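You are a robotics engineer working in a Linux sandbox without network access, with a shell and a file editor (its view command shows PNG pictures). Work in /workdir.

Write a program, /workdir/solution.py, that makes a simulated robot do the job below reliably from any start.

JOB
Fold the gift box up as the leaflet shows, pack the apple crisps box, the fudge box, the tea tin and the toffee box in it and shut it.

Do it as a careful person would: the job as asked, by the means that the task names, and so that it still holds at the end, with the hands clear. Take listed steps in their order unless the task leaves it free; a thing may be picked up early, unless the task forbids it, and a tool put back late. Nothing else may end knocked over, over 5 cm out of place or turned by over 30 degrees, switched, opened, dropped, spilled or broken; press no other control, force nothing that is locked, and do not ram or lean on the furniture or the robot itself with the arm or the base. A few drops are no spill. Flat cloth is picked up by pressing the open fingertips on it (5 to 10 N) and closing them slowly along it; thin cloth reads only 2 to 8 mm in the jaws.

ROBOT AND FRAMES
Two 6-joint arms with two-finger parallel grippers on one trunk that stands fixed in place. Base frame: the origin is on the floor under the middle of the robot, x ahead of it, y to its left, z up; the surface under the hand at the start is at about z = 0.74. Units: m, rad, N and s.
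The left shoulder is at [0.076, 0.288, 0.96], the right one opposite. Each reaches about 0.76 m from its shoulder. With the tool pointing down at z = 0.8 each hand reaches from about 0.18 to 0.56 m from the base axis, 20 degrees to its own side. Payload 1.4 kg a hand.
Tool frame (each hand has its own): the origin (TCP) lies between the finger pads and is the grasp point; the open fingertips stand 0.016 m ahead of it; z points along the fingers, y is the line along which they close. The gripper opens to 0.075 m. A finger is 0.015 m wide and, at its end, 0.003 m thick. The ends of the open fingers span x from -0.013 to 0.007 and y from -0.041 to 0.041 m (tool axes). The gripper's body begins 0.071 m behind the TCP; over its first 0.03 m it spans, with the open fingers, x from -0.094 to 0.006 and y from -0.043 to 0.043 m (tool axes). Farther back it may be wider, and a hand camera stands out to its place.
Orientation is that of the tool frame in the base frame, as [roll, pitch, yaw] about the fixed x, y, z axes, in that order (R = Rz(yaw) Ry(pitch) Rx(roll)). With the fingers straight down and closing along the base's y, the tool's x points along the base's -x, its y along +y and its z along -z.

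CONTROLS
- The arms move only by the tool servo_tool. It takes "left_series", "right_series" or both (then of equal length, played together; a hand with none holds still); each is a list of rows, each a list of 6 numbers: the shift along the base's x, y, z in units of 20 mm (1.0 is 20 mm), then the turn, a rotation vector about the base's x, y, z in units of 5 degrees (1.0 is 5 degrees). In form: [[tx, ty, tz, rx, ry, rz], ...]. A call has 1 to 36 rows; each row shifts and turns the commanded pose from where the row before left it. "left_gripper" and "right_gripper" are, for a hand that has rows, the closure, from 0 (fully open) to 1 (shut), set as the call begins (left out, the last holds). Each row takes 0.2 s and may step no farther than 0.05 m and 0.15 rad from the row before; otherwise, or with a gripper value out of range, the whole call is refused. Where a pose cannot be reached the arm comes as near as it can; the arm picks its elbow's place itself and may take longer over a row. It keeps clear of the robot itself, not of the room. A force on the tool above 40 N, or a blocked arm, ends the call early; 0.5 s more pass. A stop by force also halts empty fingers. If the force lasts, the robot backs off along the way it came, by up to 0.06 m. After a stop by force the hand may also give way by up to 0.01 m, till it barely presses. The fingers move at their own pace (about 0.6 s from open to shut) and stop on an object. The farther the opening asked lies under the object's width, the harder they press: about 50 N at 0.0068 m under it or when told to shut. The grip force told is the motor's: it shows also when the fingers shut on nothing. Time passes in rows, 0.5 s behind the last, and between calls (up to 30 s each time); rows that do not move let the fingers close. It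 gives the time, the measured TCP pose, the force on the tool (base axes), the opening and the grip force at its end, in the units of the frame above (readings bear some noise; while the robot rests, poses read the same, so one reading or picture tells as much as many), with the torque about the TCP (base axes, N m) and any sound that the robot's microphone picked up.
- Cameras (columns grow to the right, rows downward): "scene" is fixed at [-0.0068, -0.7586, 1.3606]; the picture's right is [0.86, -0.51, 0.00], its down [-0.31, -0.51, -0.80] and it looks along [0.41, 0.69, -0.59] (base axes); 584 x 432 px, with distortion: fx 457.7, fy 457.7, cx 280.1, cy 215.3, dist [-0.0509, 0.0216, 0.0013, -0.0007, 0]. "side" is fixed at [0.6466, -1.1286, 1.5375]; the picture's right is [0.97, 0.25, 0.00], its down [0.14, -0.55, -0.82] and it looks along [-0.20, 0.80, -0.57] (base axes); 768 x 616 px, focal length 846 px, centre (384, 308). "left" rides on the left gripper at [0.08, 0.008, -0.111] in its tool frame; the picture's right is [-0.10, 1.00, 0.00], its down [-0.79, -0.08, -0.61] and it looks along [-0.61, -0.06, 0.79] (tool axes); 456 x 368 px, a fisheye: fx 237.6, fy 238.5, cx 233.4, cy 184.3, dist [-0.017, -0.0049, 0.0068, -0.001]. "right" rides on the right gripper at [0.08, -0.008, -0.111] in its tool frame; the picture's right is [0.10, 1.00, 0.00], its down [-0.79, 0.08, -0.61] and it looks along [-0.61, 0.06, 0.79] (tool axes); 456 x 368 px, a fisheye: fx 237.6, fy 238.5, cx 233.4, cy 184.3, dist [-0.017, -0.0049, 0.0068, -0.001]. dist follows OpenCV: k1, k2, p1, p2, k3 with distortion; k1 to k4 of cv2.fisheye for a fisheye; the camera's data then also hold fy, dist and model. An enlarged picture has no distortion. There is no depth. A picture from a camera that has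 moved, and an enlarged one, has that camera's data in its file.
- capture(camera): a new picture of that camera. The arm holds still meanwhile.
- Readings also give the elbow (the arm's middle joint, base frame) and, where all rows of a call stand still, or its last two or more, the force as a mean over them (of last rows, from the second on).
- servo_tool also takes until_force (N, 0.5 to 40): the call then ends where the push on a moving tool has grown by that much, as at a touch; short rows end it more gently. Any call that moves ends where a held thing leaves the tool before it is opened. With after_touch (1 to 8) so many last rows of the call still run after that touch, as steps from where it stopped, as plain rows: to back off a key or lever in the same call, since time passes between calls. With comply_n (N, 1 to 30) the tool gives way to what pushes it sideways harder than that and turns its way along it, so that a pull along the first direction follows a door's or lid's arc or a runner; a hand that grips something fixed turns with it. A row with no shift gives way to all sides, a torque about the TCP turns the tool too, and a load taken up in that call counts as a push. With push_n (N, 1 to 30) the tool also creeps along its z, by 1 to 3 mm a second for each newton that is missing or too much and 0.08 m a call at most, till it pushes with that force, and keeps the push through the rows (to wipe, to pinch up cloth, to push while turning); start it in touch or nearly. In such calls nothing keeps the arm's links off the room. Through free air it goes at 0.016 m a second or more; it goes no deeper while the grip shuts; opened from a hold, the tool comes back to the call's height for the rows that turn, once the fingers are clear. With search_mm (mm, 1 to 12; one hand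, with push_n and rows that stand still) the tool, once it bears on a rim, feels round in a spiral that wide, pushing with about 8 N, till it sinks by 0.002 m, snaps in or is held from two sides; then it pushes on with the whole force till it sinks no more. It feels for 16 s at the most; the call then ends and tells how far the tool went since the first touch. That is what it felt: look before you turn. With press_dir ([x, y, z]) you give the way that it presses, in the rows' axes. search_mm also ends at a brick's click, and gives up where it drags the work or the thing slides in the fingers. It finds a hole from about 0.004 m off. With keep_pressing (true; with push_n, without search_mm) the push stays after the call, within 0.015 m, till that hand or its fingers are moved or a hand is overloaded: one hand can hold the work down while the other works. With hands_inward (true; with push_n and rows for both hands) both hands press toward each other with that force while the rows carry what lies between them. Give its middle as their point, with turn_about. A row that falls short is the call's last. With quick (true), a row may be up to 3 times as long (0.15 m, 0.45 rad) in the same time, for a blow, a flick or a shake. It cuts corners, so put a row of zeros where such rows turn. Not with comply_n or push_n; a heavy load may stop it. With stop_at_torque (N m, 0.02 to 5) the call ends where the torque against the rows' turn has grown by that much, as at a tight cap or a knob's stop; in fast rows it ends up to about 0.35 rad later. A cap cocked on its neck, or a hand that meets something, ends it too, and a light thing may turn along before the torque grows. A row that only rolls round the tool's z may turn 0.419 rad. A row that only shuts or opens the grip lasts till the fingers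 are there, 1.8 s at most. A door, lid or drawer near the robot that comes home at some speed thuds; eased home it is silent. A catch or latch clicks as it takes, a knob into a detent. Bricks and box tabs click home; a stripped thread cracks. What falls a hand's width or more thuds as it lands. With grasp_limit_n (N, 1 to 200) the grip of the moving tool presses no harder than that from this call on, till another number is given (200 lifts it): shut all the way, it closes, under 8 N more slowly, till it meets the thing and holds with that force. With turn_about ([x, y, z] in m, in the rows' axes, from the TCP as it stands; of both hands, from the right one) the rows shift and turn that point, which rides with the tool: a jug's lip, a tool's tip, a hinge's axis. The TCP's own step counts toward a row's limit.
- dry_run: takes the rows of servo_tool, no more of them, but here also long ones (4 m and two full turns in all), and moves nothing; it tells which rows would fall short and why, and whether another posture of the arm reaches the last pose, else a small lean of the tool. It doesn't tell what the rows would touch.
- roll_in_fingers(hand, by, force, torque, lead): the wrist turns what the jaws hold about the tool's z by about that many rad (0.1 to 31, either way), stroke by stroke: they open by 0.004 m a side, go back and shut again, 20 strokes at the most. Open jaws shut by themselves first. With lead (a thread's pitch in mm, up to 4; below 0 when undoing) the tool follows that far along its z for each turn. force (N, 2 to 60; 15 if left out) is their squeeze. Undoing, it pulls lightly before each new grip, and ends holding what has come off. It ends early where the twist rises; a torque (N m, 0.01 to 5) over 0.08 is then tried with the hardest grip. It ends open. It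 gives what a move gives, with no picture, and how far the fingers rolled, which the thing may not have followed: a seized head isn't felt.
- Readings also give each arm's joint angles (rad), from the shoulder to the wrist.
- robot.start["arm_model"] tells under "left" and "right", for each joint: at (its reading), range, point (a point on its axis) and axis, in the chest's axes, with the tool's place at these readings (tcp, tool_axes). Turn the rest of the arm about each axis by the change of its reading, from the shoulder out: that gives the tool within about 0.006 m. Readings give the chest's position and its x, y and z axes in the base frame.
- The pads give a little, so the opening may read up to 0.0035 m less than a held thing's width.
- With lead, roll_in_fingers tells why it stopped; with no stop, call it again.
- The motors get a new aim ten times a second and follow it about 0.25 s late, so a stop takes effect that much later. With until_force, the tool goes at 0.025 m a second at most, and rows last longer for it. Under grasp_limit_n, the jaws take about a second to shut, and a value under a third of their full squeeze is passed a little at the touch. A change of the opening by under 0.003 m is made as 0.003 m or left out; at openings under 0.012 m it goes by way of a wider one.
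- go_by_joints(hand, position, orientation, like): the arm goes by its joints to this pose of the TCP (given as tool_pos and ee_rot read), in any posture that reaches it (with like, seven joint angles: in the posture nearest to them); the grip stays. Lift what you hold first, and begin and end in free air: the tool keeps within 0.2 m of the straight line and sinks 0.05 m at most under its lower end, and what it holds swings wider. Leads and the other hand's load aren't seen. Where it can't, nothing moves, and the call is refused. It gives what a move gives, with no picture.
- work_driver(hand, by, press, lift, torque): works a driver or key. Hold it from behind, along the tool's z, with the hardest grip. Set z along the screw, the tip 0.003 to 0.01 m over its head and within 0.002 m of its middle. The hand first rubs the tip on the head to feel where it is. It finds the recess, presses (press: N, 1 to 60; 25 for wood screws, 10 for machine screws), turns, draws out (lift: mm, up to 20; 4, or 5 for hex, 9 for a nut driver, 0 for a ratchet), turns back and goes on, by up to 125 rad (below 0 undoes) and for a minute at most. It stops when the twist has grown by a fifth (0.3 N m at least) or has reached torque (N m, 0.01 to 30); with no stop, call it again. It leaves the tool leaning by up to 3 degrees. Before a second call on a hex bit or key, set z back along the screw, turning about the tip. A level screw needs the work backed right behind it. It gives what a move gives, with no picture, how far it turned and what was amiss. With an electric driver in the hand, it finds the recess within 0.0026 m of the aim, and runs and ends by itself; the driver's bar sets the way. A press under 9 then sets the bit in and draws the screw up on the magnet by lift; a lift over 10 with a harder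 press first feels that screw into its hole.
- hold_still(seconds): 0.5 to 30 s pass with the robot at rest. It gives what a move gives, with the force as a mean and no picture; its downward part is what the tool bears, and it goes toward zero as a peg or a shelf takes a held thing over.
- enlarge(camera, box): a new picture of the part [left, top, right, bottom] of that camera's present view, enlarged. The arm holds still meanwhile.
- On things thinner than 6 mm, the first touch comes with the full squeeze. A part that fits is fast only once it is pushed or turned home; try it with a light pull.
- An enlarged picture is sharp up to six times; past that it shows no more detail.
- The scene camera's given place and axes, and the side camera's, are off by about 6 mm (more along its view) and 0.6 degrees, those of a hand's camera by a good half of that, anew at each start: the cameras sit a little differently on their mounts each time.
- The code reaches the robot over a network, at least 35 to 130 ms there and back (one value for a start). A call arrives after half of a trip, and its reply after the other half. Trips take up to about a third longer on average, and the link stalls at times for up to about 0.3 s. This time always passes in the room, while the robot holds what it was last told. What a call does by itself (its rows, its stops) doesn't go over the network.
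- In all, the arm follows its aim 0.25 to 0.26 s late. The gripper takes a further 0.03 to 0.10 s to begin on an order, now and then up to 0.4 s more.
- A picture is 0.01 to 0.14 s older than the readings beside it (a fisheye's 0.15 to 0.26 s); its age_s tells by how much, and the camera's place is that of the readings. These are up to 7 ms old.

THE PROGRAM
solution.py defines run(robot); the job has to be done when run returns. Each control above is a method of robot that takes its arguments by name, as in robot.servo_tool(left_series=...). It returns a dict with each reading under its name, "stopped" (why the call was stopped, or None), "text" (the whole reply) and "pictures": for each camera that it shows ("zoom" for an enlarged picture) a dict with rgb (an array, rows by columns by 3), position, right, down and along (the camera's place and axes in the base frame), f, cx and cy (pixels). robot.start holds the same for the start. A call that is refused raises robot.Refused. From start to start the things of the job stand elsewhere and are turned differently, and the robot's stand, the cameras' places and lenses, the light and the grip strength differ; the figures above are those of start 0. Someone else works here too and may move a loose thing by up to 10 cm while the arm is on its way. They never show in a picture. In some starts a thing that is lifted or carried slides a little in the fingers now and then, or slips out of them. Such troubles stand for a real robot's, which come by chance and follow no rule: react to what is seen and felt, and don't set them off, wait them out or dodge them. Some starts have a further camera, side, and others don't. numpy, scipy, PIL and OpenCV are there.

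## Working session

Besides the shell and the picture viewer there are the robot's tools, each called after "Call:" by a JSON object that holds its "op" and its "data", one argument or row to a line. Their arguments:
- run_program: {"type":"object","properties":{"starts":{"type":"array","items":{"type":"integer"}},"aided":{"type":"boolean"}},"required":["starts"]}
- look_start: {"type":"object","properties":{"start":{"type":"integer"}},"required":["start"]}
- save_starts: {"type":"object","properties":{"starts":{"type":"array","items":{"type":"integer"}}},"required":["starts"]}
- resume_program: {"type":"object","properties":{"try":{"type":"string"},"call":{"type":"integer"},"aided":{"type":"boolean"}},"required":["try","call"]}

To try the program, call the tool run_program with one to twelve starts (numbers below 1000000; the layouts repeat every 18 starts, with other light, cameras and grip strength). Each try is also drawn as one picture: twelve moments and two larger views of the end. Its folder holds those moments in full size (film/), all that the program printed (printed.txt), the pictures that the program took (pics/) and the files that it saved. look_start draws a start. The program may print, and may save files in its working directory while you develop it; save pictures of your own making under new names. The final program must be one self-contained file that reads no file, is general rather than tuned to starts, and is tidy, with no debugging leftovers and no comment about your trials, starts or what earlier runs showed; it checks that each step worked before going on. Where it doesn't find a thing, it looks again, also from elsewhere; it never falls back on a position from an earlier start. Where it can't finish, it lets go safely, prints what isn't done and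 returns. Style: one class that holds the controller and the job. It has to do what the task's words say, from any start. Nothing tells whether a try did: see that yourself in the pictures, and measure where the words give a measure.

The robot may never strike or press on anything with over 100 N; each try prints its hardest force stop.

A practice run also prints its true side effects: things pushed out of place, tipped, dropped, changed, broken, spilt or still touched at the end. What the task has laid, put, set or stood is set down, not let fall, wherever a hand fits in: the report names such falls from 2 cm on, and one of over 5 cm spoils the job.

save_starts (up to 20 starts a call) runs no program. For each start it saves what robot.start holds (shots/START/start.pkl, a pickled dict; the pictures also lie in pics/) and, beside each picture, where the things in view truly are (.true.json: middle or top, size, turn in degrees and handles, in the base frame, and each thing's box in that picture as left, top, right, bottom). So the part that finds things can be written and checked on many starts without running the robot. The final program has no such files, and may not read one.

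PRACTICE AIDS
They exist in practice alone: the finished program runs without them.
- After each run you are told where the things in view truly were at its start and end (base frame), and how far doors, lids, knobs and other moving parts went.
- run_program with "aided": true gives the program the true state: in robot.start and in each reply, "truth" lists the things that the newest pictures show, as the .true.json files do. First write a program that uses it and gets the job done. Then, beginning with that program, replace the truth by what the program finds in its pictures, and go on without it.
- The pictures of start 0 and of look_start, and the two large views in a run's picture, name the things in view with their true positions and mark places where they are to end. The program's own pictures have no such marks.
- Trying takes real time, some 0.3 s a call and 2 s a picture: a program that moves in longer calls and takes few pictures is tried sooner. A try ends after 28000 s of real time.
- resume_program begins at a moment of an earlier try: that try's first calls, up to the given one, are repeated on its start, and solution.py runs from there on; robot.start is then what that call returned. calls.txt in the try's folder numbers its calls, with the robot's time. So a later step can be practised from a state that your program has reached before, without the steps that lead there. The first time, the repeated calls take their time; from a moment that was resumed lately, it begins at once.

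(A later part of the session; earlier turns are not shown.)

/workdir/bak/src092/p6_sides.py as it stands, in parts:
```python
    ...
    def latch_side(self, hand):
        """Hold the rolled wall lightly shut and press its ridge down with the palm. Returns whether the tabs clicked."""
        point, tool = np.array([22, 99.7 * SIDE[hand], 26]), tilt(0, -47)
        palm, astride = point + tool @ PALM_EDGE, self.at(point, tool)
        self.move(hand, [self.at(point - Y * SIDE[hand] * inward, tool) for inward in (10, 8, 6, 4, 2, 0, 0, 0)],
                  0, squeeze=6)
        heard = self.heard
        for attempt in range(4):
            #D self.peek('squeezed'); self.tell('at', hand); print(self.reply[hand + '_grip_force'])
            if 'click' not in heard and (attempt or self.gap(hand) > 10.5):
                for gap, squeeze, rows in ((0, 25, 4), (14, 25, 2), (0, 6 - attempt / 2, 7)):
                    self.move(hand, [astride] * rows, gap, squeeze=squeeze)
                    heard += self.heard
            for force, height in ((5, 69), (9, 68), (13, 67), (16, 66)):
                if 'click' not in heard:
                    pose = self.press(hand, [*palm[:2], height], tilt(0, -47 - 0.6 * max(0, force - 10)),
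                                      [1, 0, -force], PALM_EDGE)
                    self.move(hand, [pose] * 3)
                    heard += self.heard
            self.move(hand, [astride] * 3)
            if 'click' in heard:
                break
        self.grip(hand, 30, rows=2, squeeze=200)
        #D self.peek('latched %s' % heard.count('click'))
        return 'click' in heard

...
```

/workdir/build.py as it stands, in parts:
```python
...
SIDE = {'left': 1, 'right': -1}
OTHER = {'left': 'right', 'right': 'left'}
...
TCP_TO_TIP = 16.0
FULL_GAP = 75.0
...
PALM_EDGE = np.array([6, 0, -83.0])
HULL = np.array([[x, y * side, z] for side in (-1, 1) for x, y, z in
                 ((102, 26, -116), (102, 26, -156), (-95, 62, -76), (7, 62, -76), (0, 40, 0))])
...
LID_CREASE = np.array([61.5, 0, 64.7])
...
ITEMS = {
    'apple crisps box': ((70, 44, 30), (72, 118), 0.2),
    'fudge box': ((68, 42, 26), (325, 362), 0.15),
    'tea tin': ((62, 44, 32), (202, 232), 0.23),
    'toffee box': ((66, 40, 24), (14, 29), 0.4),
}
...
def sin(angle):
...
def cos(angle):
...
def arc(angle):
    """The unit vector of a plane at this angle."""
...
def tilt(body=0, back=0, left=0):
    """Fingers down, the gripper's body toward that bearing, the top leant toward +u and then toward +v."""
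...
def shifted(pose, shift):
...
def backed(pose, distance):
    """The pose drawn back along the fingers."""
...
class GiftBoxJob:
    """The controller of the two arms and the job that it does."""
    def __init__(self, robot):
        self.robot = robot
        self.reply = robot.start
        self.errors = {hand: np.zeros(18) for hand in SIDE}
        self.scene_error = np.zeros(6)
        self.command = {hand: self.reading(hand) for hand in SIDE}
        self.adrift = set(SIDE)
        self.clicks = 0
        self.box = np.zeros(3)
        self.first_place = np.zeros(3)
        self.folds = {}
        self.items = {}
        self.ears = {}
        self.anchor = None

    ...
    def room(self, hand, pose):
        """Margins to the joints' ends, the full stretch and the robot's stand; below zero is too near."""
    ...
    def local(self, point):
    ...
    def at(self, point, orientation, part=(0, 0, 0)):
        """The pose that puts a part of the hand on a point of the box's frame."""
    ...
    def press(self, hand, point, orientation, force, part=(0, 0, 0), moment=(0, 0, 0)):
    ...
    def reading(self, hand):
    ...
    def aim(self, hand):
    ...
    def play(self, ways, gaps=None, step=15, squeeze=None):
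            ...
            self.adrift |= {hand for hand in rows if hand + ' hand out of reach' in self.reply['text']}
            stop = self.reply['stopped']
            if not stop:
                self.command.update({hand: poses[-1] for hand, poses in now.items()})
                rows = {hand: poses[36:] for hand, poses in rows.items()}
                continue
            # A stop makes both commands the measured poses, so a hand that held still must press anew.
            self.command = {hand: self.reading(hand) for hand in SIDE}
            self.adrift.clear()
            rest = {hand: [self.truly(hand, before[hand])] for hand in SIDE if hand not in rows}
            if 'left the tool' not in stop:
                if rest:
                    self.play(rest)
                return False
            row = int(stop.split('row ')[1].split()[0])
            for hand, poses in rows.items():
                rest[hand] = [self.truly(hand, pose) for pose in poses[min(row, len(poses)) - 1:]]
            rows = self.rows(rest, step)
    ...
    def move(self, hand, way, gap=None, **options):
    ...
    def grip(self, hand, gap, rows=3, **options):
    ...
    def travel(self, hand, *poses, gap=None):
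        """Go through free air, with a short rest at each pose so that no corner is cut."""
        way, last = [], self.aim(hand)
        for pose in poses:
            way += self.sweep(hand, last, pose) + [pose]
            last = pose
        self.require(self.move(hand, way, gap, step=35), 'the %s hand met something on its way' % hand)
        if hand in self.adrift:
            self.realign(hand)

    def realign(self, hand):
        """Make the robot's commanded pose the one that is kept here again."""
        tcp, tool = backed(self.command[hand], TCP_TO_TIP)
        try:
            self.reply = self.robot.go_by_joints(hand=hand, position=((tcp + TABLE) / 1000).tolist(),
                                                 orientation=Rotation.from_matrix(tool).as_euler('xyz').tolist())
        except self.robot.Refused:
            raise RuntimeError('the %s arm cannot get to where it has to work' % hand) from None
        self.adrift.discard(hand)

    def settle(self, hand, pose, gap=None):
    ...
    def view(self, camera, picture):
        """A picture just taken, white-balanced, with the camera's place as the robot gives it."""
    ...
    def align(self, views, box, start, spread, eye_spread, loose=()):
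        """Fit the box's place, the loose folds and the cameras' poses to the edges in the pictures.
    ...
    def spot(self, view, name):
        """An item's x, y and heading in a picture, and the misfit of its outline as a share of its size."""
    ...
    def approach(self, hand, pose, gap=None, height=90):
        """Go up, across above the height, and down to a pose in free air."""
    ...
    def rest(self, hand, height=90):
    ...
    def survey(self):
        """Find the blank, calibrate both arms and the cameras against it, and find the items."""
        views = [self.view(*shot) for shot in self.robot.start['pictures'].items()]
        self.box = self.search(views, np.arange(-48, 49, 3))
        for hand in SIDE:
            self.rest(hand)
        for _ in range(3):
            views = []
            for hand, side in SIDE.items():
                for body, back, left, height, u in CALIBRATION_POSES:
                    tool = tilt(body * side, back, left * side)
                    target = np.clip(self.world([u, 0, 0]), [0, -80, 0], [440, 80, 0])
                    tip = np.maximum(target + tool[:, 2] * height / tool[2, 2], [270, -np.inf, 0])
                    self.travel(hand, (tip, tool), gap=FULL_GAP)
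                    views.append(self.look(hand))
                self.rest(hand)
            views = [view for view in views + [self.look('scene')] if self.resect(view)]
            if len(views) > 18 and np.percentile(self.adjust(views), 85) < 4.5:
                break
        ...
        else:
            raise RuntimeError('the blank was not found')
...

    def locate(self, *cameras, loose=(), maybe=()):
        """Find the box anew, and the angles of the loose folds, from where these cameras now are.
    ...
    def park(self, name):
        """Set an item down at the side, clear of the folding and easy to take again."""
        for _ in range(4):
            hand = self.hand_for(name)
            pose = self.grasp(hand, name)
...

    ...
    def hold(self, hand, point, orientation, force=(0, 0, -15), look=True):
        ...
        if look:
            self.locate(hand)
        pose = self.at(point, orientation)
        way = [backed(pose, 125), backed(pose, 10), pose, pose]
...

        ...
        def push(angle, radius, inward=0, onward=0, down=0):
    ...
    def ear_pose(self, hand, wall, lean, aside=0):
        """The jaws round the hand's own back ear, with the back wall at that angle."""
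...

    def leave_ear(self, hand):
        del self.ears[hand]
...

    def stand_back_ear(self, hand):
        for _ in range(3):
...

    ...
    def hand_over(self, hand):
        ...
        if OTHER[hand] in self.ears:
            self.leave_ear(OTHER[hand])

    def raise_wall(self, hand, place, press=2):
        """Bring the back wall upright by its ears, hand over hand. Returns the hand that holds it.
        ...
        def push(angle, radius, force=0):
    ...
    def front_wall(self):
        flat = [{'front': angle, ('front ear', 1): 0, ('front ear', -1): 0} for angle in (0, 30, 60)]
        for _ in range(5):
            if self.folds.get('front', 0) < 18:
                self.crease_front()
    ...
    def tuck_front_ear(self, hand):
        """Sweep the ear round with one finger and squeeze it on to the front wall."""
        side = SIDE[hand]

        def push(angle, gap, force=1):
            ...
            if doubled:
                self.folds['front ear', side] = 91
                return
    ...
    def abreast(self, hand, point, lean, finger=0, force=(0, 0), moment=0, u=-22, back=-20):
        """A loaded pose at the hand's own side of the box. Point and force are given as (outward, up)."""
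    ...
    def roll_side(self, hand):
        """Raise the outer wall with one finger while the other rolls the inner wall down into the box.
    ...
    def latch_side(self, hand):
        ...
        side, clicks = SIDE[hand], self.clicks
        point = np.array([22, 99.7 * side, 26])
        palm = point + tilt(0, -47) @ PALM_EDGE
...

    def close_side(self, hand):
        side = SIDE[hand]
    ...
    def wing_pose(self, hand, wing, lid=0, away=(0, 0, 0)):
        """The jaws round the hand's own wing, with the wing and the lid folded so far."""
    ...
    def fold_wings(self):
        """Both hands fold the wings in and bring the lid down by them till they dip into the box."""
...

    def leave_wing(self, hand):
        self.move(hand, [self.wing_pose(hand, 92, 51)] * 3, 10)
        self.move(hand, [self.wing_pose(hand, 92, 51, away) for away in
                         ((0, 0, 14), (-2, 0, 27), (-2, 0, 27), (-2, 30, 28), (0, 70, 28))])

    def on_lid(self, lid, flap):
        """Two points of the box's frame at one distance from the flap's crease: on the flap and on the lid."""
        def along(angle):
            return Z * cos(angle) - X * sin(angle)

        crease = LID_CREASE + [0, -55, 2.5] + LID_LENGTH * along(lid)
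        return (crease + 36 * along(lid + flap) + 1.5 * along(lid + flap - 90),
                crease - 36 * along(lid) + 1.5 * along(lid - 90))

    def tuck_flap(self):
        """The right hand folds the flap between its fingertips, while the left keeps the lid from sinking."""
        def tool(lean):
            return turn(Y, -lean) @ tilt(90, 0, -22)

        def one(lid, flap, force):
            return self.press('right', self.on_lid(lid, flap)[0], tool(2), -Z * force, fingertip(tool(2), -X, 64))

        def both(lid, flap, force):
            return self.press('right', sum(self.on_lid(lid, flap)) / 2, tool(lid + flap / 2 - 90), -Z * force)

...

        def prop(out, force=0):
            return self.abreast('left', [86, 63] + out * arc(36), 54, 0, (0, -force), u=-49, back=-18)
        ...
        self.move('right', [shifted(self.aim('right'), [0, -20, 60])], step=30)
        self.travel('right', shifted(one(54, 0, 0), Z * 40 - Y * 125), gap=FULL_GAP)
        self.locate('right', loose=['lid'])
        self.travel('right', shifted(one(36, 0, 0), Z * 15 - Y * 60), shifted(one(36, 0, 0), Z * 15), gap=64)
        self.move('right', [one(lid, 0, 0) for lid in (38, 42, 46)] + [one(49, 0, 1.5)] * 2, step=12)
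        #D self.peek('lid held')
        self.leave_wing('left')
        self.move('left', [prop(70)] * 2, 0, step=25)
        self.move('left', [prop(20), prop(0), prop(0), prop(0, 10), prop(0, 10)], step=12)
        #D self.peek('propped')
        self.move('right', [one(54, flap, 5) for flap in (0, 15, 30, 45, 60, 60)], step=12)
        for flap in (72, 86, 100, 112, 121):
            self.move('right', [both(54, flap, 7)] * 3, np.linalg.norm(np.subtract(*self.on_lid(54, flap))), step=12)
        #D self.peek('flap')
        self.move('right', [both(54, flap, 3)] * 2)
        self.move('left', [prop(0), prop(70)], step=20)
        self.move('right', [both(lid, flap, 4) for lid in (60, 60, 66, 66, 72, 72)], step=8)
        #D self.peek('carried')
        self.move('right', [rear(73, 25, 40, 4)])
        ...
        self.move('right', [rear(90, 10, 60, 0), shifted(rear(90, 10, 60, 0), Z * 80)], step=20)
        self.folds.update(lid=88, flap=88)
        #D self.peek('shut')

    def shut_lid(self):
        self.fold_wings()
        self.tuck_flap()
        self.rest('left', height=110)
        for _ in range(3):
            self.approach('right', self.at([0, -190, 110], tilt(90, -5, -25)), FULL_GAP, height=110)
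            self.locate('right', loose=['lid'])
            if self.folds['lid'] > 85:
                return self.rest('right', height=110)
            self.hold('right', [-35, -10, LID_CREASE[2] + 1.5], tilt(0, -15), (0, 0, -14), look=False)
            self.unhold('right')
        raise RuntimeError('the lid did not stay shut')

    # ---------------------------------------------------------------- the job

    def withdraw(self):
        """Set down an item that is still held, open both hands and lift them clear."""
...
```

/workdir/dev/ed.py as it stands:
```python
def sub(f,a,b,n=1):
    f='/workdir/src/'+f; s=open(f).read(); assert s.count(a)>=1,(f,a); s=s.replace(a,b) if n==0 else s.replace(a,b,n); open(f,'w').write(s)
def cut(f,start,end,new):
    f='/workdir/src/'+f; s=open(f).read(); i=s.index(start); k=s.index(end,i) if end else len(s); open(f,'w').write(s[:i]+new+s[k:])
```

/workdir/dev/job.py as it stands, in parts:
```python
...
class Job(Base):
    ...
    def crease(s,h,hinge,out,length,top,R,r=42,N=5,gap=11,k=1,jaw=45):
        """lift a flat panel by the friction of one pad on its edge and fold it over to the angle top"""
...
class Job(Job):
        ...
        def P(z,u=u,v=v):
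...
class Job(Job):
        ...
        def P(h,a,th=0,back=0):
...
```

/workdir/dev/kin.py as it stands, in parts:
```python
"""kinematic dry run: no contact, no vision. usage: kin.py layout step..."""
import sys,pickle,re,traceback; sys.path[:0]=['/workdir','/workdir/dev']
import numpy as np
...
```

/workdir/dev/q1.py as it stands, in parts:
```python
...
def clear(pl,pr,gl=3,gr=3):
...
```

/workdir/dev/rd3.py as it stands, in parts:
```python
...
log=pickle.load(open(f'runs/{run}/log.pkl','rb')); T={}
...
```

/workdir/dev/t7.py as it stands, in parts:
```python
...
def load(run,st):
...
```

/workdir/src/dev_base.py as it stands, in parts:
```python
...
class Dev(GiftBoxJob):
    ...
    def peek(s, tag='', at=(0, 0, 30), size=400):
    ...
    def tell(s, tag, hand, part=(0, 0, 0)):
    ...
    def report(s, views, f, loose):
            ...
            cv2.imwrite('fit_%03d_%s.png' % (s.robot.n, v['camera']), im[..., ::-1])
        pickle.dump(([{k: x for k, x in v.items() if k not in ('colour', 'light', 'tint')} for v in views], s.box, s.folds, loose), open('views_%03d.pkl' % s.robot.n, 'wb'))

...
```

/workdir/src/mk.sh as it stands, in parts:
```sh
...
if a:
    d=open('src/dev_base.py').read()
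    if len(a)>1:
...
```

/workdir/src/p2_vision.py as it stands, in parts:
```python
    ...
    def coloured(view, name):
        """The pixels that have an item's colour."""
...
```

```bash
cd /workdir; python3 dev/rd3.py 099_start4 620 635 right; python3 - <<'E'
import pickle
L=pickle.load(open('runs/099_start4/log.pkl','rb'))
for n,name,r in L:
    if 617<=n<=639 and name!='capture' and name!='enlarge':
        t=[l for l in r['text'].split('\n') if not any(l.startswith(k) for k in ('left_','right_','chest','clock'))]
        print(n,name,r['stopped'],' | '.join(t)[:330])
E
grep -n "^6[23][0-9]" runs/099_start4/calls.txt | cut -c1-220; python3 dev/mont.py /tmp/m1.png 2 1 runs/099_start15/pics/{275,282}_right.png; sed -n '/def spot/,$p' src/p2_vision.py
```

```text
620 r tip [ -44.2 -314.3  127.6] palm [ -58.8 -316.1  209.5] lean -10 3 F [1. 0. 0.] gap 74.8 0N 
621 r tip [  90.  -437.9  121.8] palm [  88.6 -439.3  205. ] lean 1 3 F [-1.  0.  0.] gap 74.8 0N 
622 r tip [  90.  -437.9  121.8] palm [  88.6 -439.3  205. ] lean 1 3 F [-3. -0. -0.] gap 74.8 0N 
624 r tip [  89.9 -440.1   47.2] palm [  88.4 -441.6  130.4] lean 1 3 F [-0.  1.  1.] gap 74.8 0N 
625 r tip [  89.8 -440.1   47.2] palm [  88.3 -441.6  130.4] lean 1 3 F [0. 1. 0.] gap 74.8 0N 
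627 r tip [  89.3 -440.6   35.8] palm [  87.6 -442.1  119. ] lean 1 3 F [-5.  2.  1.] gap 74.8 0N 
628 r tip [  89.4 -440.2    2.2] palm [  87.9 -441.6   85.4] lean 1 3 F [0. 0. 0.] gap 74.8 0N 
629 r tip [  97.5 -436.5    6.3] palm [  96.2 -437.8   89.5] lean 1 3 F [-7.  1.  1.] gap 74.8 0N 
630 r tip [  99.7 -435.8    8.3] palm [  98.3 -437.2   91.5] lean 1 3 F [ 3. -1. -1.] gap 74.8 0N 
631 r tip [  99.  -435.     7.4] palm [  97.9 -436.9   90.6] lean 1 2 F [ 0. -1.  0.] gap 39.5 7N 
632 r tip [  99.  -435.     7.4] palm [  97.9 -436.9   90.6] lean 1 2 F [-0.  0.  1.] gap 39.5 7N 
633 r tip [  99.  -435.     7.4] palm [  97.9 -436.9   90.6] lean 1 2 F [ 1.  0. -0.] gap 39.5 7N 
635 r tip [  88.5 -439.6   41.5] palm [  87.7 -441.6  124.7] lean 2 2 F [ 1.  1. -1.] gap 39.5 8N 
617 hold_still None 
620 servo_tool None right joints allow a turn about the tool's z of: [3.665, -0.698]
621 servo_tool None right joints allow a turn about the tool's z of: [3.316, -0.698]
622 hold_still None 
624 servo_tool None right joints allow a turn about the tool's z of: [3.316, -0.698]
625 hold_still None 
627 servo_tool None right joints allow a turn about the tool's z of: [3.316, -0.873]
628 servo_tool None right joints allow a turn about the tool's z of: [3.316, -0.873]
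629 servo_tool None right joints allow a turn about the tool's z of: [3.316, -0.873]
630 servo_tool None right joints allow a turn about the tool's z of: [3.316, -0.873]
631 servo_tool None right joints allow a turn about the tool's z of: [3.316, -0.873]
632 servo_tool None right joints allow a turn about the tool's z of: [3.316, -0.873]
633 hold_still None 
635 servo_tool None right joints allow a turn about the tool's z of: [3.316, -0.873]
636 servo_tool None right joints allow a turn about the tool's z of: [3.665, -0.698]
637 servo_tool None right joints allow a turn about the tool's z of: [2.618, -1.396]
638 servo_tool None right joints allow a turn about the tool's z of: [2.618, -1.396]
639 servo_tool None right joints allow a turn about the tool's z of: [2.618, -1.396]
620:620 1001.1 s servo_tool
621:621 1004.5 s servo_tool
622:622 1005.6 s hold_still
623:623 1005.6 s capture
624:624 1007.9 s servo_tool
625:625 1008.9 s hold_still
626:626 1009.0 s capture
627:627 1010.0 s servo_tool
628:628 1011.4 s servo_tool
629:629 1012.1 s servo_tool
630:630 1012.9 s servo_tool
631:631 1017.3 s servo_tool
632:632 1019.2 s servo_tool
633:633 1020.3 s hold_still
634:634 1020.4 s capture
635:635 1021.6 s servo_tool
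636:636 1023.9 s servo_tool
637:637 1027.8 s servo_tool
638:638 1028.8 s servo_tool
639:639 1030.9 s servo_tool
    def spot(self, view, name):
        """An item's x, y and heading in a picture, and the misfit of its outline as a share of its size."""
        size, mask = ITEMS[name][0], self.coloured(view, name)
        eye, directions = self.eye(view), arc(np.arange(0, 360, 15))
        grid = np.mgrid[100:850:10, -700:700:10, 15:16].reshape(3, -1).T
        pixels = self.project(view, eye, grid)

        def misses(values):
            corners = (CUBE * size) @ turn(Z, values[2]).T + [values[0], values[1], 0]
            return np.r_[(self.project(view, eye, corners) @ directions).max(axis=0) + values[3] - extent, values[3]]

        best = None, np.inf
        for contour in cv2.findContours(mask, cv2.RETR_EXTERNAL, cv2.CHAIN_APPROX_NONE)[0]:
            if cv2.contourArea(cv2.convexHull(contour)) < 40:
                continue
            extent = (contour[:, 0] @ directions).max(axis=0) + 0.5
            distance = np.linalg.norm(pixels - contour[:, 0].mean(axis=0), axis=1)
            x, y, _ = grid[distance.argmin()]
            if distance.min() > 12 or abs(misses([x, y, 0, 0]).mean()) > 0.7 * extent.mean():
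                continue
            fit = min((least_squares(misses, [x, y, heading, 0], max_nfev=15) for heading in (0, 45, 90, 135)),
                      key=lambda trial: trial.cost)
            misfit = np.sqrt(np.mean(fit.fun ** 2)) / extent.mean()
            if misfit < best[1]:
                best = fit.x[:3], misfit
        return best
```

View /tmp/m1.png

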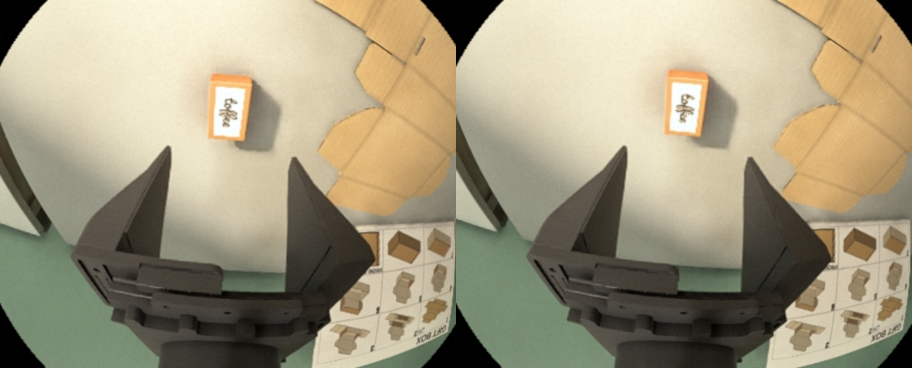

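```bash
cd /workdir; sed -n '/def view/,/def eye/p;/def coloured/,/def spot/p' src/p2_vision.py; python3 - <<'E'
import cv2,numpy as np
im=cv2.imread('runs/099_start15/pics/282_right.png')
h=cv2.cvtColor(np.float32(im)/255,cv2.COLOR_BGR2HSV)
for (x,y) in ((232,74),(232,80),(213,105),(250,110),(232,135),(215,85),(380,150),(350,130),(400,60),(150,60),(300,40)):
    print((x,y),im[y,x][::-1],h[y,x].round(2))
E
grep -c go_by runs/099_start*/calls.txt; ls dev; ls shots | wc -l
```

```text
    def view(self, camera, picture):
        """A picture just taken, white-balanced, with the camera's place as the robot gives it."""
        view = dict(picture, camera=camera)
        place = np.array(view['position']) * 1000 - TABLE
        axes = np.array([view['right'], view['down'], view['along']]).T
        if camera in SIDE:
            tip, tool = view['reading'] = self.reading(camera)
            place, axes = tool.T @ (place - tip), tool.T @ axes
        view['mount'] = place, axes
        colour = cv2.GaussianBlur(view['rgb'].astype(np.float32), (0, 0), 0.7) + 8
        light = colour.mean(axis=2)
        grey = (colour.min(axis=2) > 0.75 * colour.max(axis=2)) & (light > 70) & (light < 245)
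        if grey.any():
            colour /= np.median(colour[grey] / light[grey, None], axis=0)
        rows, columns = np.indices(light.shape)
        if view.get('model') == 'fisheye':
            light[np.hypot(columns - view['cx'], rows - view['cy']) > view['f']] = 0
        view.update(colour=colour, light=light, tint=np.log(colour[..., 0] / colour[..., 2]))
        return view

    def eye(self, view, errors=None):
    def coloured(view, name):
        """The pixels that have an item's colour."""
        _, (low, high), strong = ITEMS[name]
        hue, saturation, _ = np.moveaxis(cv2.cvtColor(view['colour'] / 255, cv2.COLOR_RGB2HSV), -1, 0)
        mask = np.uint8(((hue - low) % 360 < high - low) & (saturation > strong) & (view['light'] > 25))
        return cv2.morphologyEx(mask, cv2.MORPH_CLOSE, np.ones((3, 3)))

    def spot(self, view, name):
(232, 74) [250 168  94] [28.46  0.62  0.98]
(232, 80) [247 195 126] [34.21  0.49  0.97]
(213, 105) [246 190 121] [33.12  0.51  0.96]
(250, 110) [119 103  83] [33.33  0.3   0.47]
(232, 135) [211 170 117] [33.83  0.45  0.83]
(215, 85) [243 208 158] [35.29  0.35  0.95]
(380, 150) [222 180 120] [35.29  0.46  0.87]
(350, 130) [226 183 117] [36.33  0.48  0.89]
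(400, 60) [187 151 102] [34.59  0.45  0.73]
(150, 60) [243 236 208] [48.    0.14  0.95]
(300, 40) [231 218 189] [41.43  0.18  0.91]
runs/099_start1/calls.txt:2
runs/099_start10/calls.txt:2
runs/099_start11/calls.txt:2
runs/099_start12/calls.txt:2
runs/099_start13/calls.txt:2
runs/099_start15/calls.txt:2
runs/099_start16/calls.txt:2
runs/099_start17/calls.txt:2
runs/099_start2/calls.txt:2
runs/099_start3/calls.txt:2
runs/099_start4/calls.txt:2
runs/099_start6/calls.txt:2
cal0.py
cal1.py
cal2.py
cal_start0.pkl
e1.py
e10.py
e11.py
e12.py
e13.py
e14.py
e15.py
e16.py
e17.py
e18.py
e19.py
e2.py
e20.py
e21.py
e22.py
e23.py
e24.py
e25.py
e26.py
e27.py
e28.py
e29.py
e3.py
e30.py
e31.py
e32.py
e33.py
e34.py
e35.py
e36.py
e37.py
e38.py
e39.py
e4.py
e40.py
e41.py
e42.py
e43.py
e44.py
e45.py
e46.py
e47.py
e48.py
e49.py
e5.py
e50.py
e51.py
e52.py
e53.py
e54.py
e55.py
e56.py
e57.py
e58.py
e59.py
e6.py
e60.py
e61.py
e62.py
e63.py
e64.py
e65.py
e66.py
e67.py
e68.py
e69.py
e7.py
e70.py
e8.py
e9.py
ed.py
gap.py
geo.py
job.py
kin.py
last.sh
lay.py
lay_plot.py
lib.py
mk.sh
mock.py
mont.py
o1.py
o2.py
q1.py
q2.py
rd.py
rd2.py
rd3.py
rd4.py
rd5.py
rd6.py
sim.py
t1.py
t2.py
t3.py
t4.py
t5.py
t6.py
t7.py
18
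```

```bash
cd /workdir; cp -r src bak/src099; cat > /tmp/e.py <<'E'
import sys; sys.path[:0]=['/workdir/dev']
from ed import *
f='p1_arm.py'
sub(f,"            self.adrift.clear()\n","            self.adrift = set(SIDE)\n")
sub(f,"        if hand in self.adrift:\n","        if hand in self.adrift or np.linalg.norm(self.reading(hand)[0] - self.command[hand][0]) > 7:\n")
sub(f,"            raise RuntimeError('the %s arm cannot get to where it has to work' % hand) from None\n        self.adrift.discard(hand)\n",
      "            self.command[hand] = self.reading(hand)\n        self.adrift.discard(hand)\n")
sub(f,"        tcp, tool = backed(self.command[hand], TCP_TO_TIP)\n","        tcp, tool = backed(self.command[hand], TCP_TO_TIP)\n        #D print('    realign', hand, np.round(self.reading(hand)[0] - self.command[hand][0]), hand in self.adrift)\n")
sub(f,"< 12:\n","< 16:\n")

f='p5_walls.py'
cut(f,"    def leave_ear(self, hand):","    def stand_back_ear",
'''    def leave_ear(self, hand, nudge=False):
        """Let go of a back ear; with a nudge inward, so that it does not stand over the side panel's crease."""
        wall, lean = self.ears.pop(hand)
        pose = self.pose(hand)
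        self.move(hand, [pose] * 2, step=20)
        self.grip(hand, 26, rows=1)
        if nudge:
            wall, lean = self.folds['back'], lean + wall - self.folds['back']
            pose = self.ear_pose(hand, wall, lean, -6)
            self.move(hand, [self.ear_pose(hand, wall, lean, -19)] * 3 + [pose], step=10)
        self.move(hand, [shifted(backed(pose, 40), Z * 10), shifted(backed(pose, 80), Z * 40)], step=25)

''')
sub(f,"            self.leave_ear(OTHER[hand])\n\n    def raise_wall","            self.leave_ear(OTHER[hand], nudge=self.folds['back'] > 60)\n\n    def raise_wall")
sub(f,"""            self.locate(hand)
            self.move(hand, [shifted(push(-55, 45, 0), Z * 40)] * 2, 45, step=25)""",
"""            self.locate(hand, maybe=[{ear: 91}] * attempt)
            if self.folds[ear] > 0:
                return
            self.move(hand, [shifted(push(-55, 45, 0), Z * 40)] * 2, 45, step=25)""")
sub(f,"        for _ in range(3):\n            self.approach(hand, shifted(push(-55, 45, 0), Z * 80)","        for attempt in range(4):\n            self.approach(hand, shifted(push(-55, 45, 0), Z * 80)")
sub(f,"[{ear: 91}] * attempt","[{ear: 91}] if attempt else []")
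sub(f,"""on to the front wall.\"\"\"
        side = SIDE[hand]
""","""on to the front wall.\"\"\"
        side, ear = SIDE[hand], ('front ear', SIDE[hand])
""")
sub(f,"self.folds['front ear', side] = 91","self.folds[ear] = 91")

f='p6_sides.py'
cut(f,"        point = np.array([22, 99.7 * side, 26])","    def close_side",
'''        point = np.array([24, 99.7 * side, 26])
        palm = point + tilt(0, -47) @ PALM_EDGE

        def astride(lean=0, inward=0):
            return self.at(point - Y * side * inward, tilt(0, -47, lean * side))

        def pressing(force, moment=0):
            return self.press(hand, [*palm[:2], 68.5], tilt(0, -47), [1, 0, -force], PALM_EDGE, -Y * moment)

        self.move(hand, [astride(12 - 1.2 * inward, inward) for inward in (10, 8, 6, 4, 2, 0, 0)], 0, squeeze=7)
        for harder in 0, 4:
            for _ in range(3):
                self.move(hand, [astride(lean) for lean in (5, 12, 12, 5, 0, 0)], 0, squeeze=25)
                if self.gap(hand) < 10.5:
                    break
            #D self.peek('squeezed'); self.tell('at', hand)
            if self.gap(hand) < 6:
                break
            self.move(hand, [astride(), astride(), pressing(2), pressing(5), pressing(9)], 13)
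            # Shut jaws bring the tabs over their slots, but their friction takes up the palm's force
            # unless a moment levers the palm down about the fingertips.
            for force, moment, gap in ((9, 0, 0), (14, 0.5, None), (19, 1, None), (22, 1.2, None), (18, 0.2, 13),
                                       (18, 0.6, 0), (22, 1.2, None), (20, 0.2, 13)):
                if self.clicks == clicks:
                    self.move(hand, [pressing(force + harder, moment)] * 4, gap, squeeze=11 + harder)
                    #D self.peek('pressed %d' % force); self.tell('at', hand, PALM_EDGE)
            if self.clicks > clicks:
                self.move(hand, [pressing(force) for force in (8, 8, 8, 13, 18, 18)], 14)
            self.move(hand, [astride()] * 3)
            if self.clicks > clicks:
                break
        self.grip(hand, 30, rows=2, squeeze=200)
        #D self.peek('latched %s' % (self.clicks - clicks))
        return self.clicks > clicks

''')
sub(f,"        for _ in range(4):\n            if self.roll_side(hand)","        for _ in range(5):\n            if self.roll_side(hand)")

f='p7_pack.py'
cut(f,"    def leave_wing(self, hand):","    def on_lid",
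'''    def leave_wing(self, hand):
        self.move(hand, [self.wing_pose(hand, 92, 51)] * 3, 10)
        self.move(hand, [self.wing_pose(hand, 92, 51, away) for away in
                         ((0, 0, 14), (-2, 0, 27), (-2, 0, 27), (-2, 30, 28), (0, 70, 28))])

    def prop(self, out, lift=0, force=0):
        """The left fingers laid over the side wall, so that the wing comes to rest on them."""
        return self.abreast('left', [85, 63 + lift] + out * arc(36), 54, 0, (0, -force), u=-49, back=-18)

    def hook(self, slope, out=0):
        """The left fingers under the flap, which rises from the lid's crease at this slope."""
        u, _, z = LID_CREASE + 141 * (Z * sin(slope) - X * cos(slope))
        return self.abreast('left', [66 + out, z - 12], 54, u=u, back=-18)

    def lift_lid(self):
        """Raise a lid that has sunk with its flap outside the box."""
        self.approach('left', self.hook(20, 110), FULL_GAP, height=110)
        self.locate('left', loose=['lid'], maybe=[{'flap': 0}, {'flap': 55}])
        self.travel('left', self.hook(4, 80), gap=0)
        self.move('left', [self.hook(4)] * 2 + [self.hook(slope) for slope in (*range(8, 45, 4), 44, 44)], step=12)
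        self.folds['lid'] = 48
        #D self.peek('lid lifted')

''')
sub(f,"def tuck_flap(self):","def tuck_flap(self, first):")
cut(f,"        def prop(out, force=0):","        self.move('right', [one(54, flap, 5)",
'''        self.travel('right', shifted(one(54, 0, 0), Z * 40 - Y * 125), gap=FULL_GAP)
        self.locate('right', loose=['lid'])
        self.travel('right', shifted(one(36, 0, 0), Z * 15 - Y * 60), shifted(one(36, 0, 0), Z * 15), gap=64)
        self.move('right', [one(lid, 0, 0) for lid in (38, 42, 46)] + [one(49, 0, 1.5)] * 2, step=12)
        #D self.peek('lid held')
        if first:
            self.leave_wing('left')
        else:
            self.move('left', [self.hook(36), self.hook(36, 80)])
        seen_from_right = self.box
        self.travel('left', self.prop(90), gap=FULL_GAP)
        self.locate('left', loose=['lid'])
        self.move('left', [self.prop(60, 4)] * 3, 0, step=25)
        self.move('left', [self.prop(20, 4), self.prop(0, 4), self.prop(0, 4)] + [self.prop(0, 0, 10)] * 2, step=12)
        way_out, self.box = [self.prop(0, 2), self.prop(70)], seen_from_right
        #D self.peek('propped'); self.tell('at', 'left')
''')
sub(f,"self.move('left', [prop(0), prop(70)], step=20)","self.move('left', way_out, step=20)")
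sub(f,"        self.folds.update(lid=88, flap=88)\n","")
cut(f,"    def shut_lid(self):",None,
'''    def shut_lid(self):
        self.fold_wings()
        self.leave_wing('right')
        self.move('right', [shifted(self.aim('right'), [0, -20, 60])], step=30)
        for attempt in range(4):
            if attempt:
                self.lift_lid()
            self.tuck_flap(attempt == 0)
            self.rest('left', height=110)
            self.approach('right', self.at([0, -190, 110], tilt(90, -5, -25)), FULL_GAP, height=110)
            self.folds.update(lid=88, flap=88)
            self.locate('right', loose=['lid'], maybe=[{'lid': 70, 'flap': flap} for flap in (0, 55)])
            if self.folds['lid'] > 80:
                return self.rest('right', height=110)
        raise RuntimeError('the lid did not stay shut')
''')
E
python3 /tmp/e.py; bash src/mk.sh; cat > dev/t8.py <<'E'
import sys,pickle,glob,json,os; sys.path[:0]=['/workdir']
import numpy as np, cv2
from multiprocessing import Pool
import build
from build import *
def job(run):
    out=[]
    log=pickle.load(open(f'{run}/log.pkl','rb'))
    T=np.array([t['centre'][:2] for n,_,r in log for t in (r.get('truth') or []) if t['name']=='toffee box'])*1000
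    j=GiftBoxJob.__new__(GiftBoxJob); j.scene_error=np.zeros(6)
    for f in sorted(glob.glob(f'{run}/pics/*_right.json'))[:44:2]+sorted(glob.glob(f'{run}/pics/*_scene.json'))[:2]+sorted(glob.glob(f'{run}/pics/*_left.json'))[:24:4]:
        p=json.load(open(f)); p['rgb']=cv2.imread(f[:-4]+'png')[...,::-1]
        if 'position' not in p: continue
        v=j.view('scene',p); res=[]
        raw=cv2.GaussianBlur(p['rgb'].astype(np.float32),(0,0),0.7)+8; wb=v['colour']/raw
        for knee,k in ((999,1),(233,8),(225,14),(238,5)):
            w=dict(v,colour=(raw+np.maximum(0,raw-knee)**2/k)*wb)
            pl,m=j.spot(w,'toffee box')
            res.append((m,0 if pl is None else np.linalg.norm(T-pl[:2],axis=1).min()))
        out.append((f,res))
    return out
runs=sorted(glob.glob('runs/099_start*'))+sorted(glob.glob('runs/092_start*'))[:0]
with Pool(os.cpu_count()) as P: R=sum(P.map(job,runs),[])
A=np.array([r for _,r in R]); print(len(A))
for i in range(4):
    m,d=A[:,i].T; print(i,'good<.08',((m<.08)&(d<45)).sum(),'false<.14',((m<.14)&(d>=45)).sum(),'false<.08',((m<.08)&(d>=45)).sum())
for f,r in R:
    if len({(m<.08,d<45) if m<.14 else 0 for m,d in r})>1: print(f[9:],np.round(r,2).tolist())
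E
nproc; time timeout 300 python3 dev/t8.py | cut -c1-150 | head -50
```

```text
2
330
0 good<.08 88 false<.14 35 false<.08 15
1 good<.08 97 false<.14 45 false<.08 17
2 good<.08 100 false<.14 47 false<.08 19
3 good<.08 96 false<.14 46 false<.08 17
start10/pics/059_right.json [[inf, 0.0], [0.1, 70.36], [0.1, 70.04], [0.1, 69.91]]
start10/pics/066_right.json [[inf, 0.0], [0.14, 50.7], [0.13, 47.16], [0.1, 77.83]]
start10/pics/074_right.json [[inf, 0.0], [0.12, 70.9], [0.12, 72.74], [0.14, 78.08]]
start10/pics/081_right.json [[inf, 0.0], [0.11, 277.37], [0.21, 153.78], [0.11, 277.69]]
start10/pics/088_right.json [[inf, 0.0], [0.14, 78.27], [0.14, 78.84], [0.14, 77.92]]
start10/pics/095_right.json [[inf, 0.0], [0.12, 206.1], [0.15, 194.77], [0.13, 186.7]]
start10/pics/179_right.json [[0.12, 9.23], [0.01, 15.06], [0.01, 15.41], [0.01, 15.06]]
start10/pics/255_right.json [[inf, 0.0], [0.1, 155.02], [0.11, 156.22], [0.08, 173.38]]
start10/pics/281_right.json [[inf, 0.0], [0.09, 136.06], [0.08, 139.55], [0.13, 134.07]]
start10/pics/445_right.json [[0.15, 11.18], [0.1, 96.98], [0.1, 97.49], [0.11, 96.2]]
start10/pics/775_right.json [[0.15, 11.01], [0.12, 7.93], [0.12, 7.78], [0.12, 7.93]]
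start10/pics/884_right.json [[0.12, 10.83], [0.06, 6.36], [0.06, 6.54], [0.06, 6.36]]
start13/pics/000_left.json [[inf, 0.0], [0.15, 245.17], [0.13, 301.72], [0.23, 142.8]]
start13/pics/020_left.json [[0.08, 73.67], [0.08, 73.87], [0.07, 74.27], [0.08, 73.87]]
start13/pics/116_left.json [[0.09, 195.87], [0.09, 201.68], [0.08, 202.84], [0.09, 200.0]]
start15/pics/000_right.json [[0.2, 398.64], [0.2, 398.64], [0.13, 237.37], [0.2, 398.64]]
start15/pics/073_right.json [[0.2, 15.65], [0.1, 183.99], [0.09, 185.88], [0.11, 183.82]]
start15/pics/184_right.json [[inf, 0.0], [0.02, 3.55], [0.02, 3.72], [0.02, 2.92]]
start15/pics/198_right.json [[inf, 0.0], [0.01, 4.5], [0.01, 4.53], [0.02, 4.47]]
start15/pics/212_right.json [[inf, 0.0], [0.07, 2.58], [0.02, 3.87], [0.16, 13.41]]
start15/pics/226_right.json [[inf, 0.0], [0.02, 3.91], [0.02, 3.99], [0.02, 3.85]]
start15/pics/240_right.json [[inf, 0.0], [0.13, 6.11], [0.02, 3.17], [inf, 0.0]]
start15/pics/254_right.json [[inf, 0.0], [0.02, 3.76], [0.02, 3.96], [0.04, 2.32]]
start15/pics/268_right.json [[inf, 0.0], [inf, 0.0], [0.03, 3.22], [inf, 0.0]]
start15/pics/282_right.json [[inf, 0.0], [0.01, 4.15], [0.01, 4.3], [0.01, 4.1]]
start15/pics/000_left.json [[0.14, 85.5], [0.13, 85.16], [0.13, 85.16], [0.13, 85.16]]
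start15/pics/020_left.json [[0.09, 18.27], [0.08, 17.0], [0.08, 17.1], [0.07, 16.89]]
start17/pics/000_left.json [[0.14, 23.6], [0.14, 23.6], [0.14, 24.36], [0.14, 23.6]]
start17/pics/273_left.json [[inf, 0.0], [0.1, 315.71], [0.13, 313.79], [0.13, 302.49]]
start2/pics/000_left.json [[0.11, 30.29], [0.09, 31.06], [0.05, 33.87], [0.11, 30.29]]
start3/pics/000_right.json [[0.08, 46.07], [0.08, 45.73], [0.07, 45.16], [0.08, 46.07]]
real	0m18.569s
user	0m32.924s
sys	0m0.438s
```

```bash
cd /workdir; cat > /tmp/t.py <<'E'
import sys,pickle,glob,json; sys.path[:0]=['/workdir']
import numpy as np, cv2
from build import *
for run,calls in (('099_start3',(314,323,332)),('099_start13',(390,399,408)),('099_start11',(275,287))):
    S=pickle.load(open(sorted(glob.glob(f'runs/{run}/state_*.pkl'))[0],'rb'))
    for c in calls:
        views,box,folds,loose=pickle.load(open(f'runs/{run}/views_{c}.pkl','rb'))
        j=GiftBoxJob.__new__(GiftBoxJob); j.__dict__.update(S); V=[]
        for v in views:
            w=j.view('scene',{k:x for k,x in v.items() if k not in('mount','camera')}); w.update(v); V.append(w)
        ear=('front ear',SIDE[views[0]['camera']])
        print(run,c,[j.align(V,box,{**folds,ear:a},[10,10,4],[1,0.003],())[3] for a in (-38,91)])
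E
python3 /tmp/t.py; timeout 280 python3 dev/kin.py 16 back_ears,back_wall,front_wall,front_ears,prepare_sides,roll_sides 2>&1 | tail -22
```

```text
099_start3 314 [197, 178]
099_start3 323 [152, 167]
099_start3 332 [157, 179]
099_start13 390 [192, 174]
099_start13 399 [138, 151]
099_start13 408 [142, 162]
099_start11 275 [181, 159]
099_start11 287 [107, 104]
#### start 16 [248.  49.  21.]
  leant 18 left back_ears:975 stand_back_ear:963 crease_back_ear:874 hold:861
== back_ears 86 t=189 [233.   0.   0.]
== back_wall 107 t=233 [408. -10. -10.]
  leant 9 left front_wall:1067 crease_front:1025 hand_over:985 take_ear:918 approach:650
  leant 12 left front_wall:1067 crease_front:1038 leave_ear:959
  arms (35, 'palm', 'fwide', 25) front_wall:1070 overfold:1053
  arms (36, 'palm', 'fwide', 0) front_wall:1070 overfold:1058
== front_wall 130 t=296 [408. -10. -10.]
== front_ears 148 t=345 [408. -10. -10.]
  leant 9 left prepare_sides:1190 raise_wall:994 hand_over:985 take_ear:918 approach:650
  lid (-3, 'left', 'J5', 13) prepare_sides:1195 crease_side:1175
  lid (-3, 'left', 'J5', 0) prepare_sides:1195 crease_side:1178
  lid (-2, 'left', 'J5', 4) prepare_sides:1195 crease_side:1182
  lid (-2, 'left', 'J5', 0) prepare_sides:1195 crease_side:1184
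  arms (40, 'J5', 'J5', 1) prepare_sides:1193 hand_over:987 leave_ear:958
  lid (-3, 'right', 'J5', 13) prepare_sides:1195 crease_side:1175
  lid (-3, 'right', 'J5', 0) prepare_sides:1195 crease_side:1178
  lid (-2, 'right', 'J5', 4) prepare_sides:1195 crease_side:1182
  lid (-2, 'right', 'J5', 0) prepare_sides:1195 crease_side:1184
== prepare_sides 195 t=437 [415.   0.   0.]
== roll_sides 252 t=518 [415.   0.   0.]
```

```bash
cd /workdir; cat > /tmp/e.py <<'E'
import sys; sys.path[:0]=['/workdir/dev']
from ed import *
f='p2_vision.py'
sub(f,"""        if grey.any():
            colour /= np.median(colour[grey] / light[grey, None], axis=0)
""","""        white = np.median(colour[grey] / light[grey, None], axis=0) if grey.any() else np.float32(1)
        # The camera flattens highlights, which shifts the hue of a brightly lit thing.
        colour, vivid = colour / white, (colour + np.maximum(0, colour - 225) ** 2 / 14) / white
""")
sub(f,"view.update(colour=colour, light=light,","view.update(colour=colour, vivid=vivid, light=light,")
sub(f,"def coloured(view, name):","def coloured(view, name, kind='vivid'):")
sub(f,"cv2.cvtColor(view['colour'] / 255,","cv2.cvtColor(view[kind] / 255,")
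sub(f,"        size, mask = ITEMS[name][0], self.coloured(view, name)\n","        size, masks = ITEMS[name][0], [self.coloured(view, name, kind) for kind in ('colour', 'vivid')]\n")
sub(f,"        for contour in cv2.findContours(mask, cv2.RETR_EXTERNAL, cv2.CHAIN_APPROX_NONE)[0]:\n",
"        contours = [cv2.findContours(mask, cv2.RETR_EXTERNAL, cv2.CHAIN_APPROX_NONE)[0] for mask in masks]\n        for contour in itertools.chain(*contours):\n")
sub('dev_base.py',"('colour', 'light', 'tint')","('colour', 'vivid', 'light', 'tint')")
E
python3 /tmp/e.py; bash src/mk.sh; python3 /tmp/t.py | head -2; sed -n 1,200p dev/kin.py | grep -n "steps\|argv\|folds" | head; timeout 280 python3 dev/kin.py 16 back_ears,back_wall,front_wall,front_ears,prepare_sides,roll_sides,shut_lid,lift_lid 2>&1 | sed -n '/== roll_sides/,$p'
```

```text
099_start3 314 [197, 178]
099_start3 323 [152, 167]
30:            if j.folds.get('back',0)>15 and 'swing' not in where:
31:                pts=j.placed(j.frames(j.box,j.folds),RIM_HALF,RIM); sel=np.isin(RIM_HALF%len(PANELS),[3,4,5]); pts=pts[sel]
50:        for k in loose: s.folds.setdefault(k,0)
54:    def loaded(s,h,p,*a,**k): return super().loaded(h,p,*a,**k) if 'L' in sys.argv else s.reachable(h,p)
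63:    show=sys.argv[2].split(',')
64:    for k in map(int,sys.argv[1].split(',')):
== roll_sides 252 t=518 [415.   0.   0.]
  lid (-1, 'left', 'fing', 0) shut_lid:1522 fold_wings:1428
  lid (-1, 'right', 'fing', 0) shut_lid:1522 fold_wings:1428
  arms (30, 'J5', 'J5', 19) shut_lid:1522 fold_wings:1441
  lid (-2, 'right', 'fing', 0) shut_lid:1523 leave_wing:1446
  lid (-1, 'right', 'fing', 0) shut_lid:1523 leave_wing:1447
  lid (-2, 'left', 'fing', 0) shut_lid:1528 tuck_flap:1497 leave_wing:1446
  lid (-1, 'left', 'fing', 0) shut_lid:1528 tuck_flap:1497 leave_wing:1447
  lid (-1, 'left', 'fing', 4) shut_lid:1528 tuck_flap:1504
  lid (-4, 'right', 'fwide', 3) shut_lid:1528 tuck_flap:1507
  lid (-2, 'right', 'fwide', 0) shut_lid:1528 tuck_flap:1509
  lid (-6, 'right', 'fwide', 0) shut_lid:1528 tuck_flap:1509
  lid (-2, 'right', 'fwide', 0) shut_lid:1528 tuck_flap:1509
  lid (2, 'left', 'fing', 0) shut_lid:1528 tuck_flap:1512
  lid (-6, 'right', 'fing', 3) shut_lid:1528 tuck_flap:1513
  lid (-6, 'right', 'palm', 0) shut_lid:1528 tuck_flap:1515
  lid (-7, 'right', 'palm', 0) shut_lid:1528 tuck_flap:1516
  lid (-22, 'right', 'motor', 2) shut_lid:1528 tuck_flap:1517
  lid (-22, 'right', 'motor', 0) shut_lid:1528 tuck_flap:1518
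== shut_lid 354 t=725 [435.   0.   0.]
```

```bash
cd /workdir; cat > /tmp/t2.py <<'E'
import sys,pickle,glob,json; sys.path[:0]=['/workdir']
import numpy as np, cv2
from build import *
S=pickle.load(open(sorted(glob.glob('runs/099_start15/state_*.pkl'))[0],'rb'))
j=GiftBoxJob.__new__(GiftBoxJob); j.__dict__.update(S); j.box=np.array([435.,0,0])
j.loaded=lambda h,p,*a,**k:p
for p in (j.hook(20,110),j.hook(4,80),j.hook(4),j.hook(44),j.hook(36,80),j.prop(90),j.prop(0)):
    print(j.local(p[0]).round(),j.room('left',p).min().round(2),(p[0]+HULL@p[1].T)[:,2].min().round())
p=json.load(open('runs/099_start15/pics/282_right.json')); p['rgb']=cv2.imread('runs/099_start15/pics/282_right.png')[...,::-1]
j.scene_error=np.zeros(6); print(j.spot(j.view('scene',p),'toffee box'))
E
python3 /tmp/t2.py; bash src/mk.sh "$(cat ALL)"
```

```text
[-65. 177. 102.] 0.23 70.0
[-73. 147.  64.] 0.18 31.0
[-73.  67.  64.] 0.18 31.0
[-34.  67. 152.] 0.51 119.0
[-47. 147. 137.] 0.41 104.0
[-43. 159. 117.] 0.38 85.0
[-43.  86.  64.] 0.37 32.0
(array([ 579.29094587, -277.65430302,  182.31408886]), np.float64(0.010941601953051583))
```

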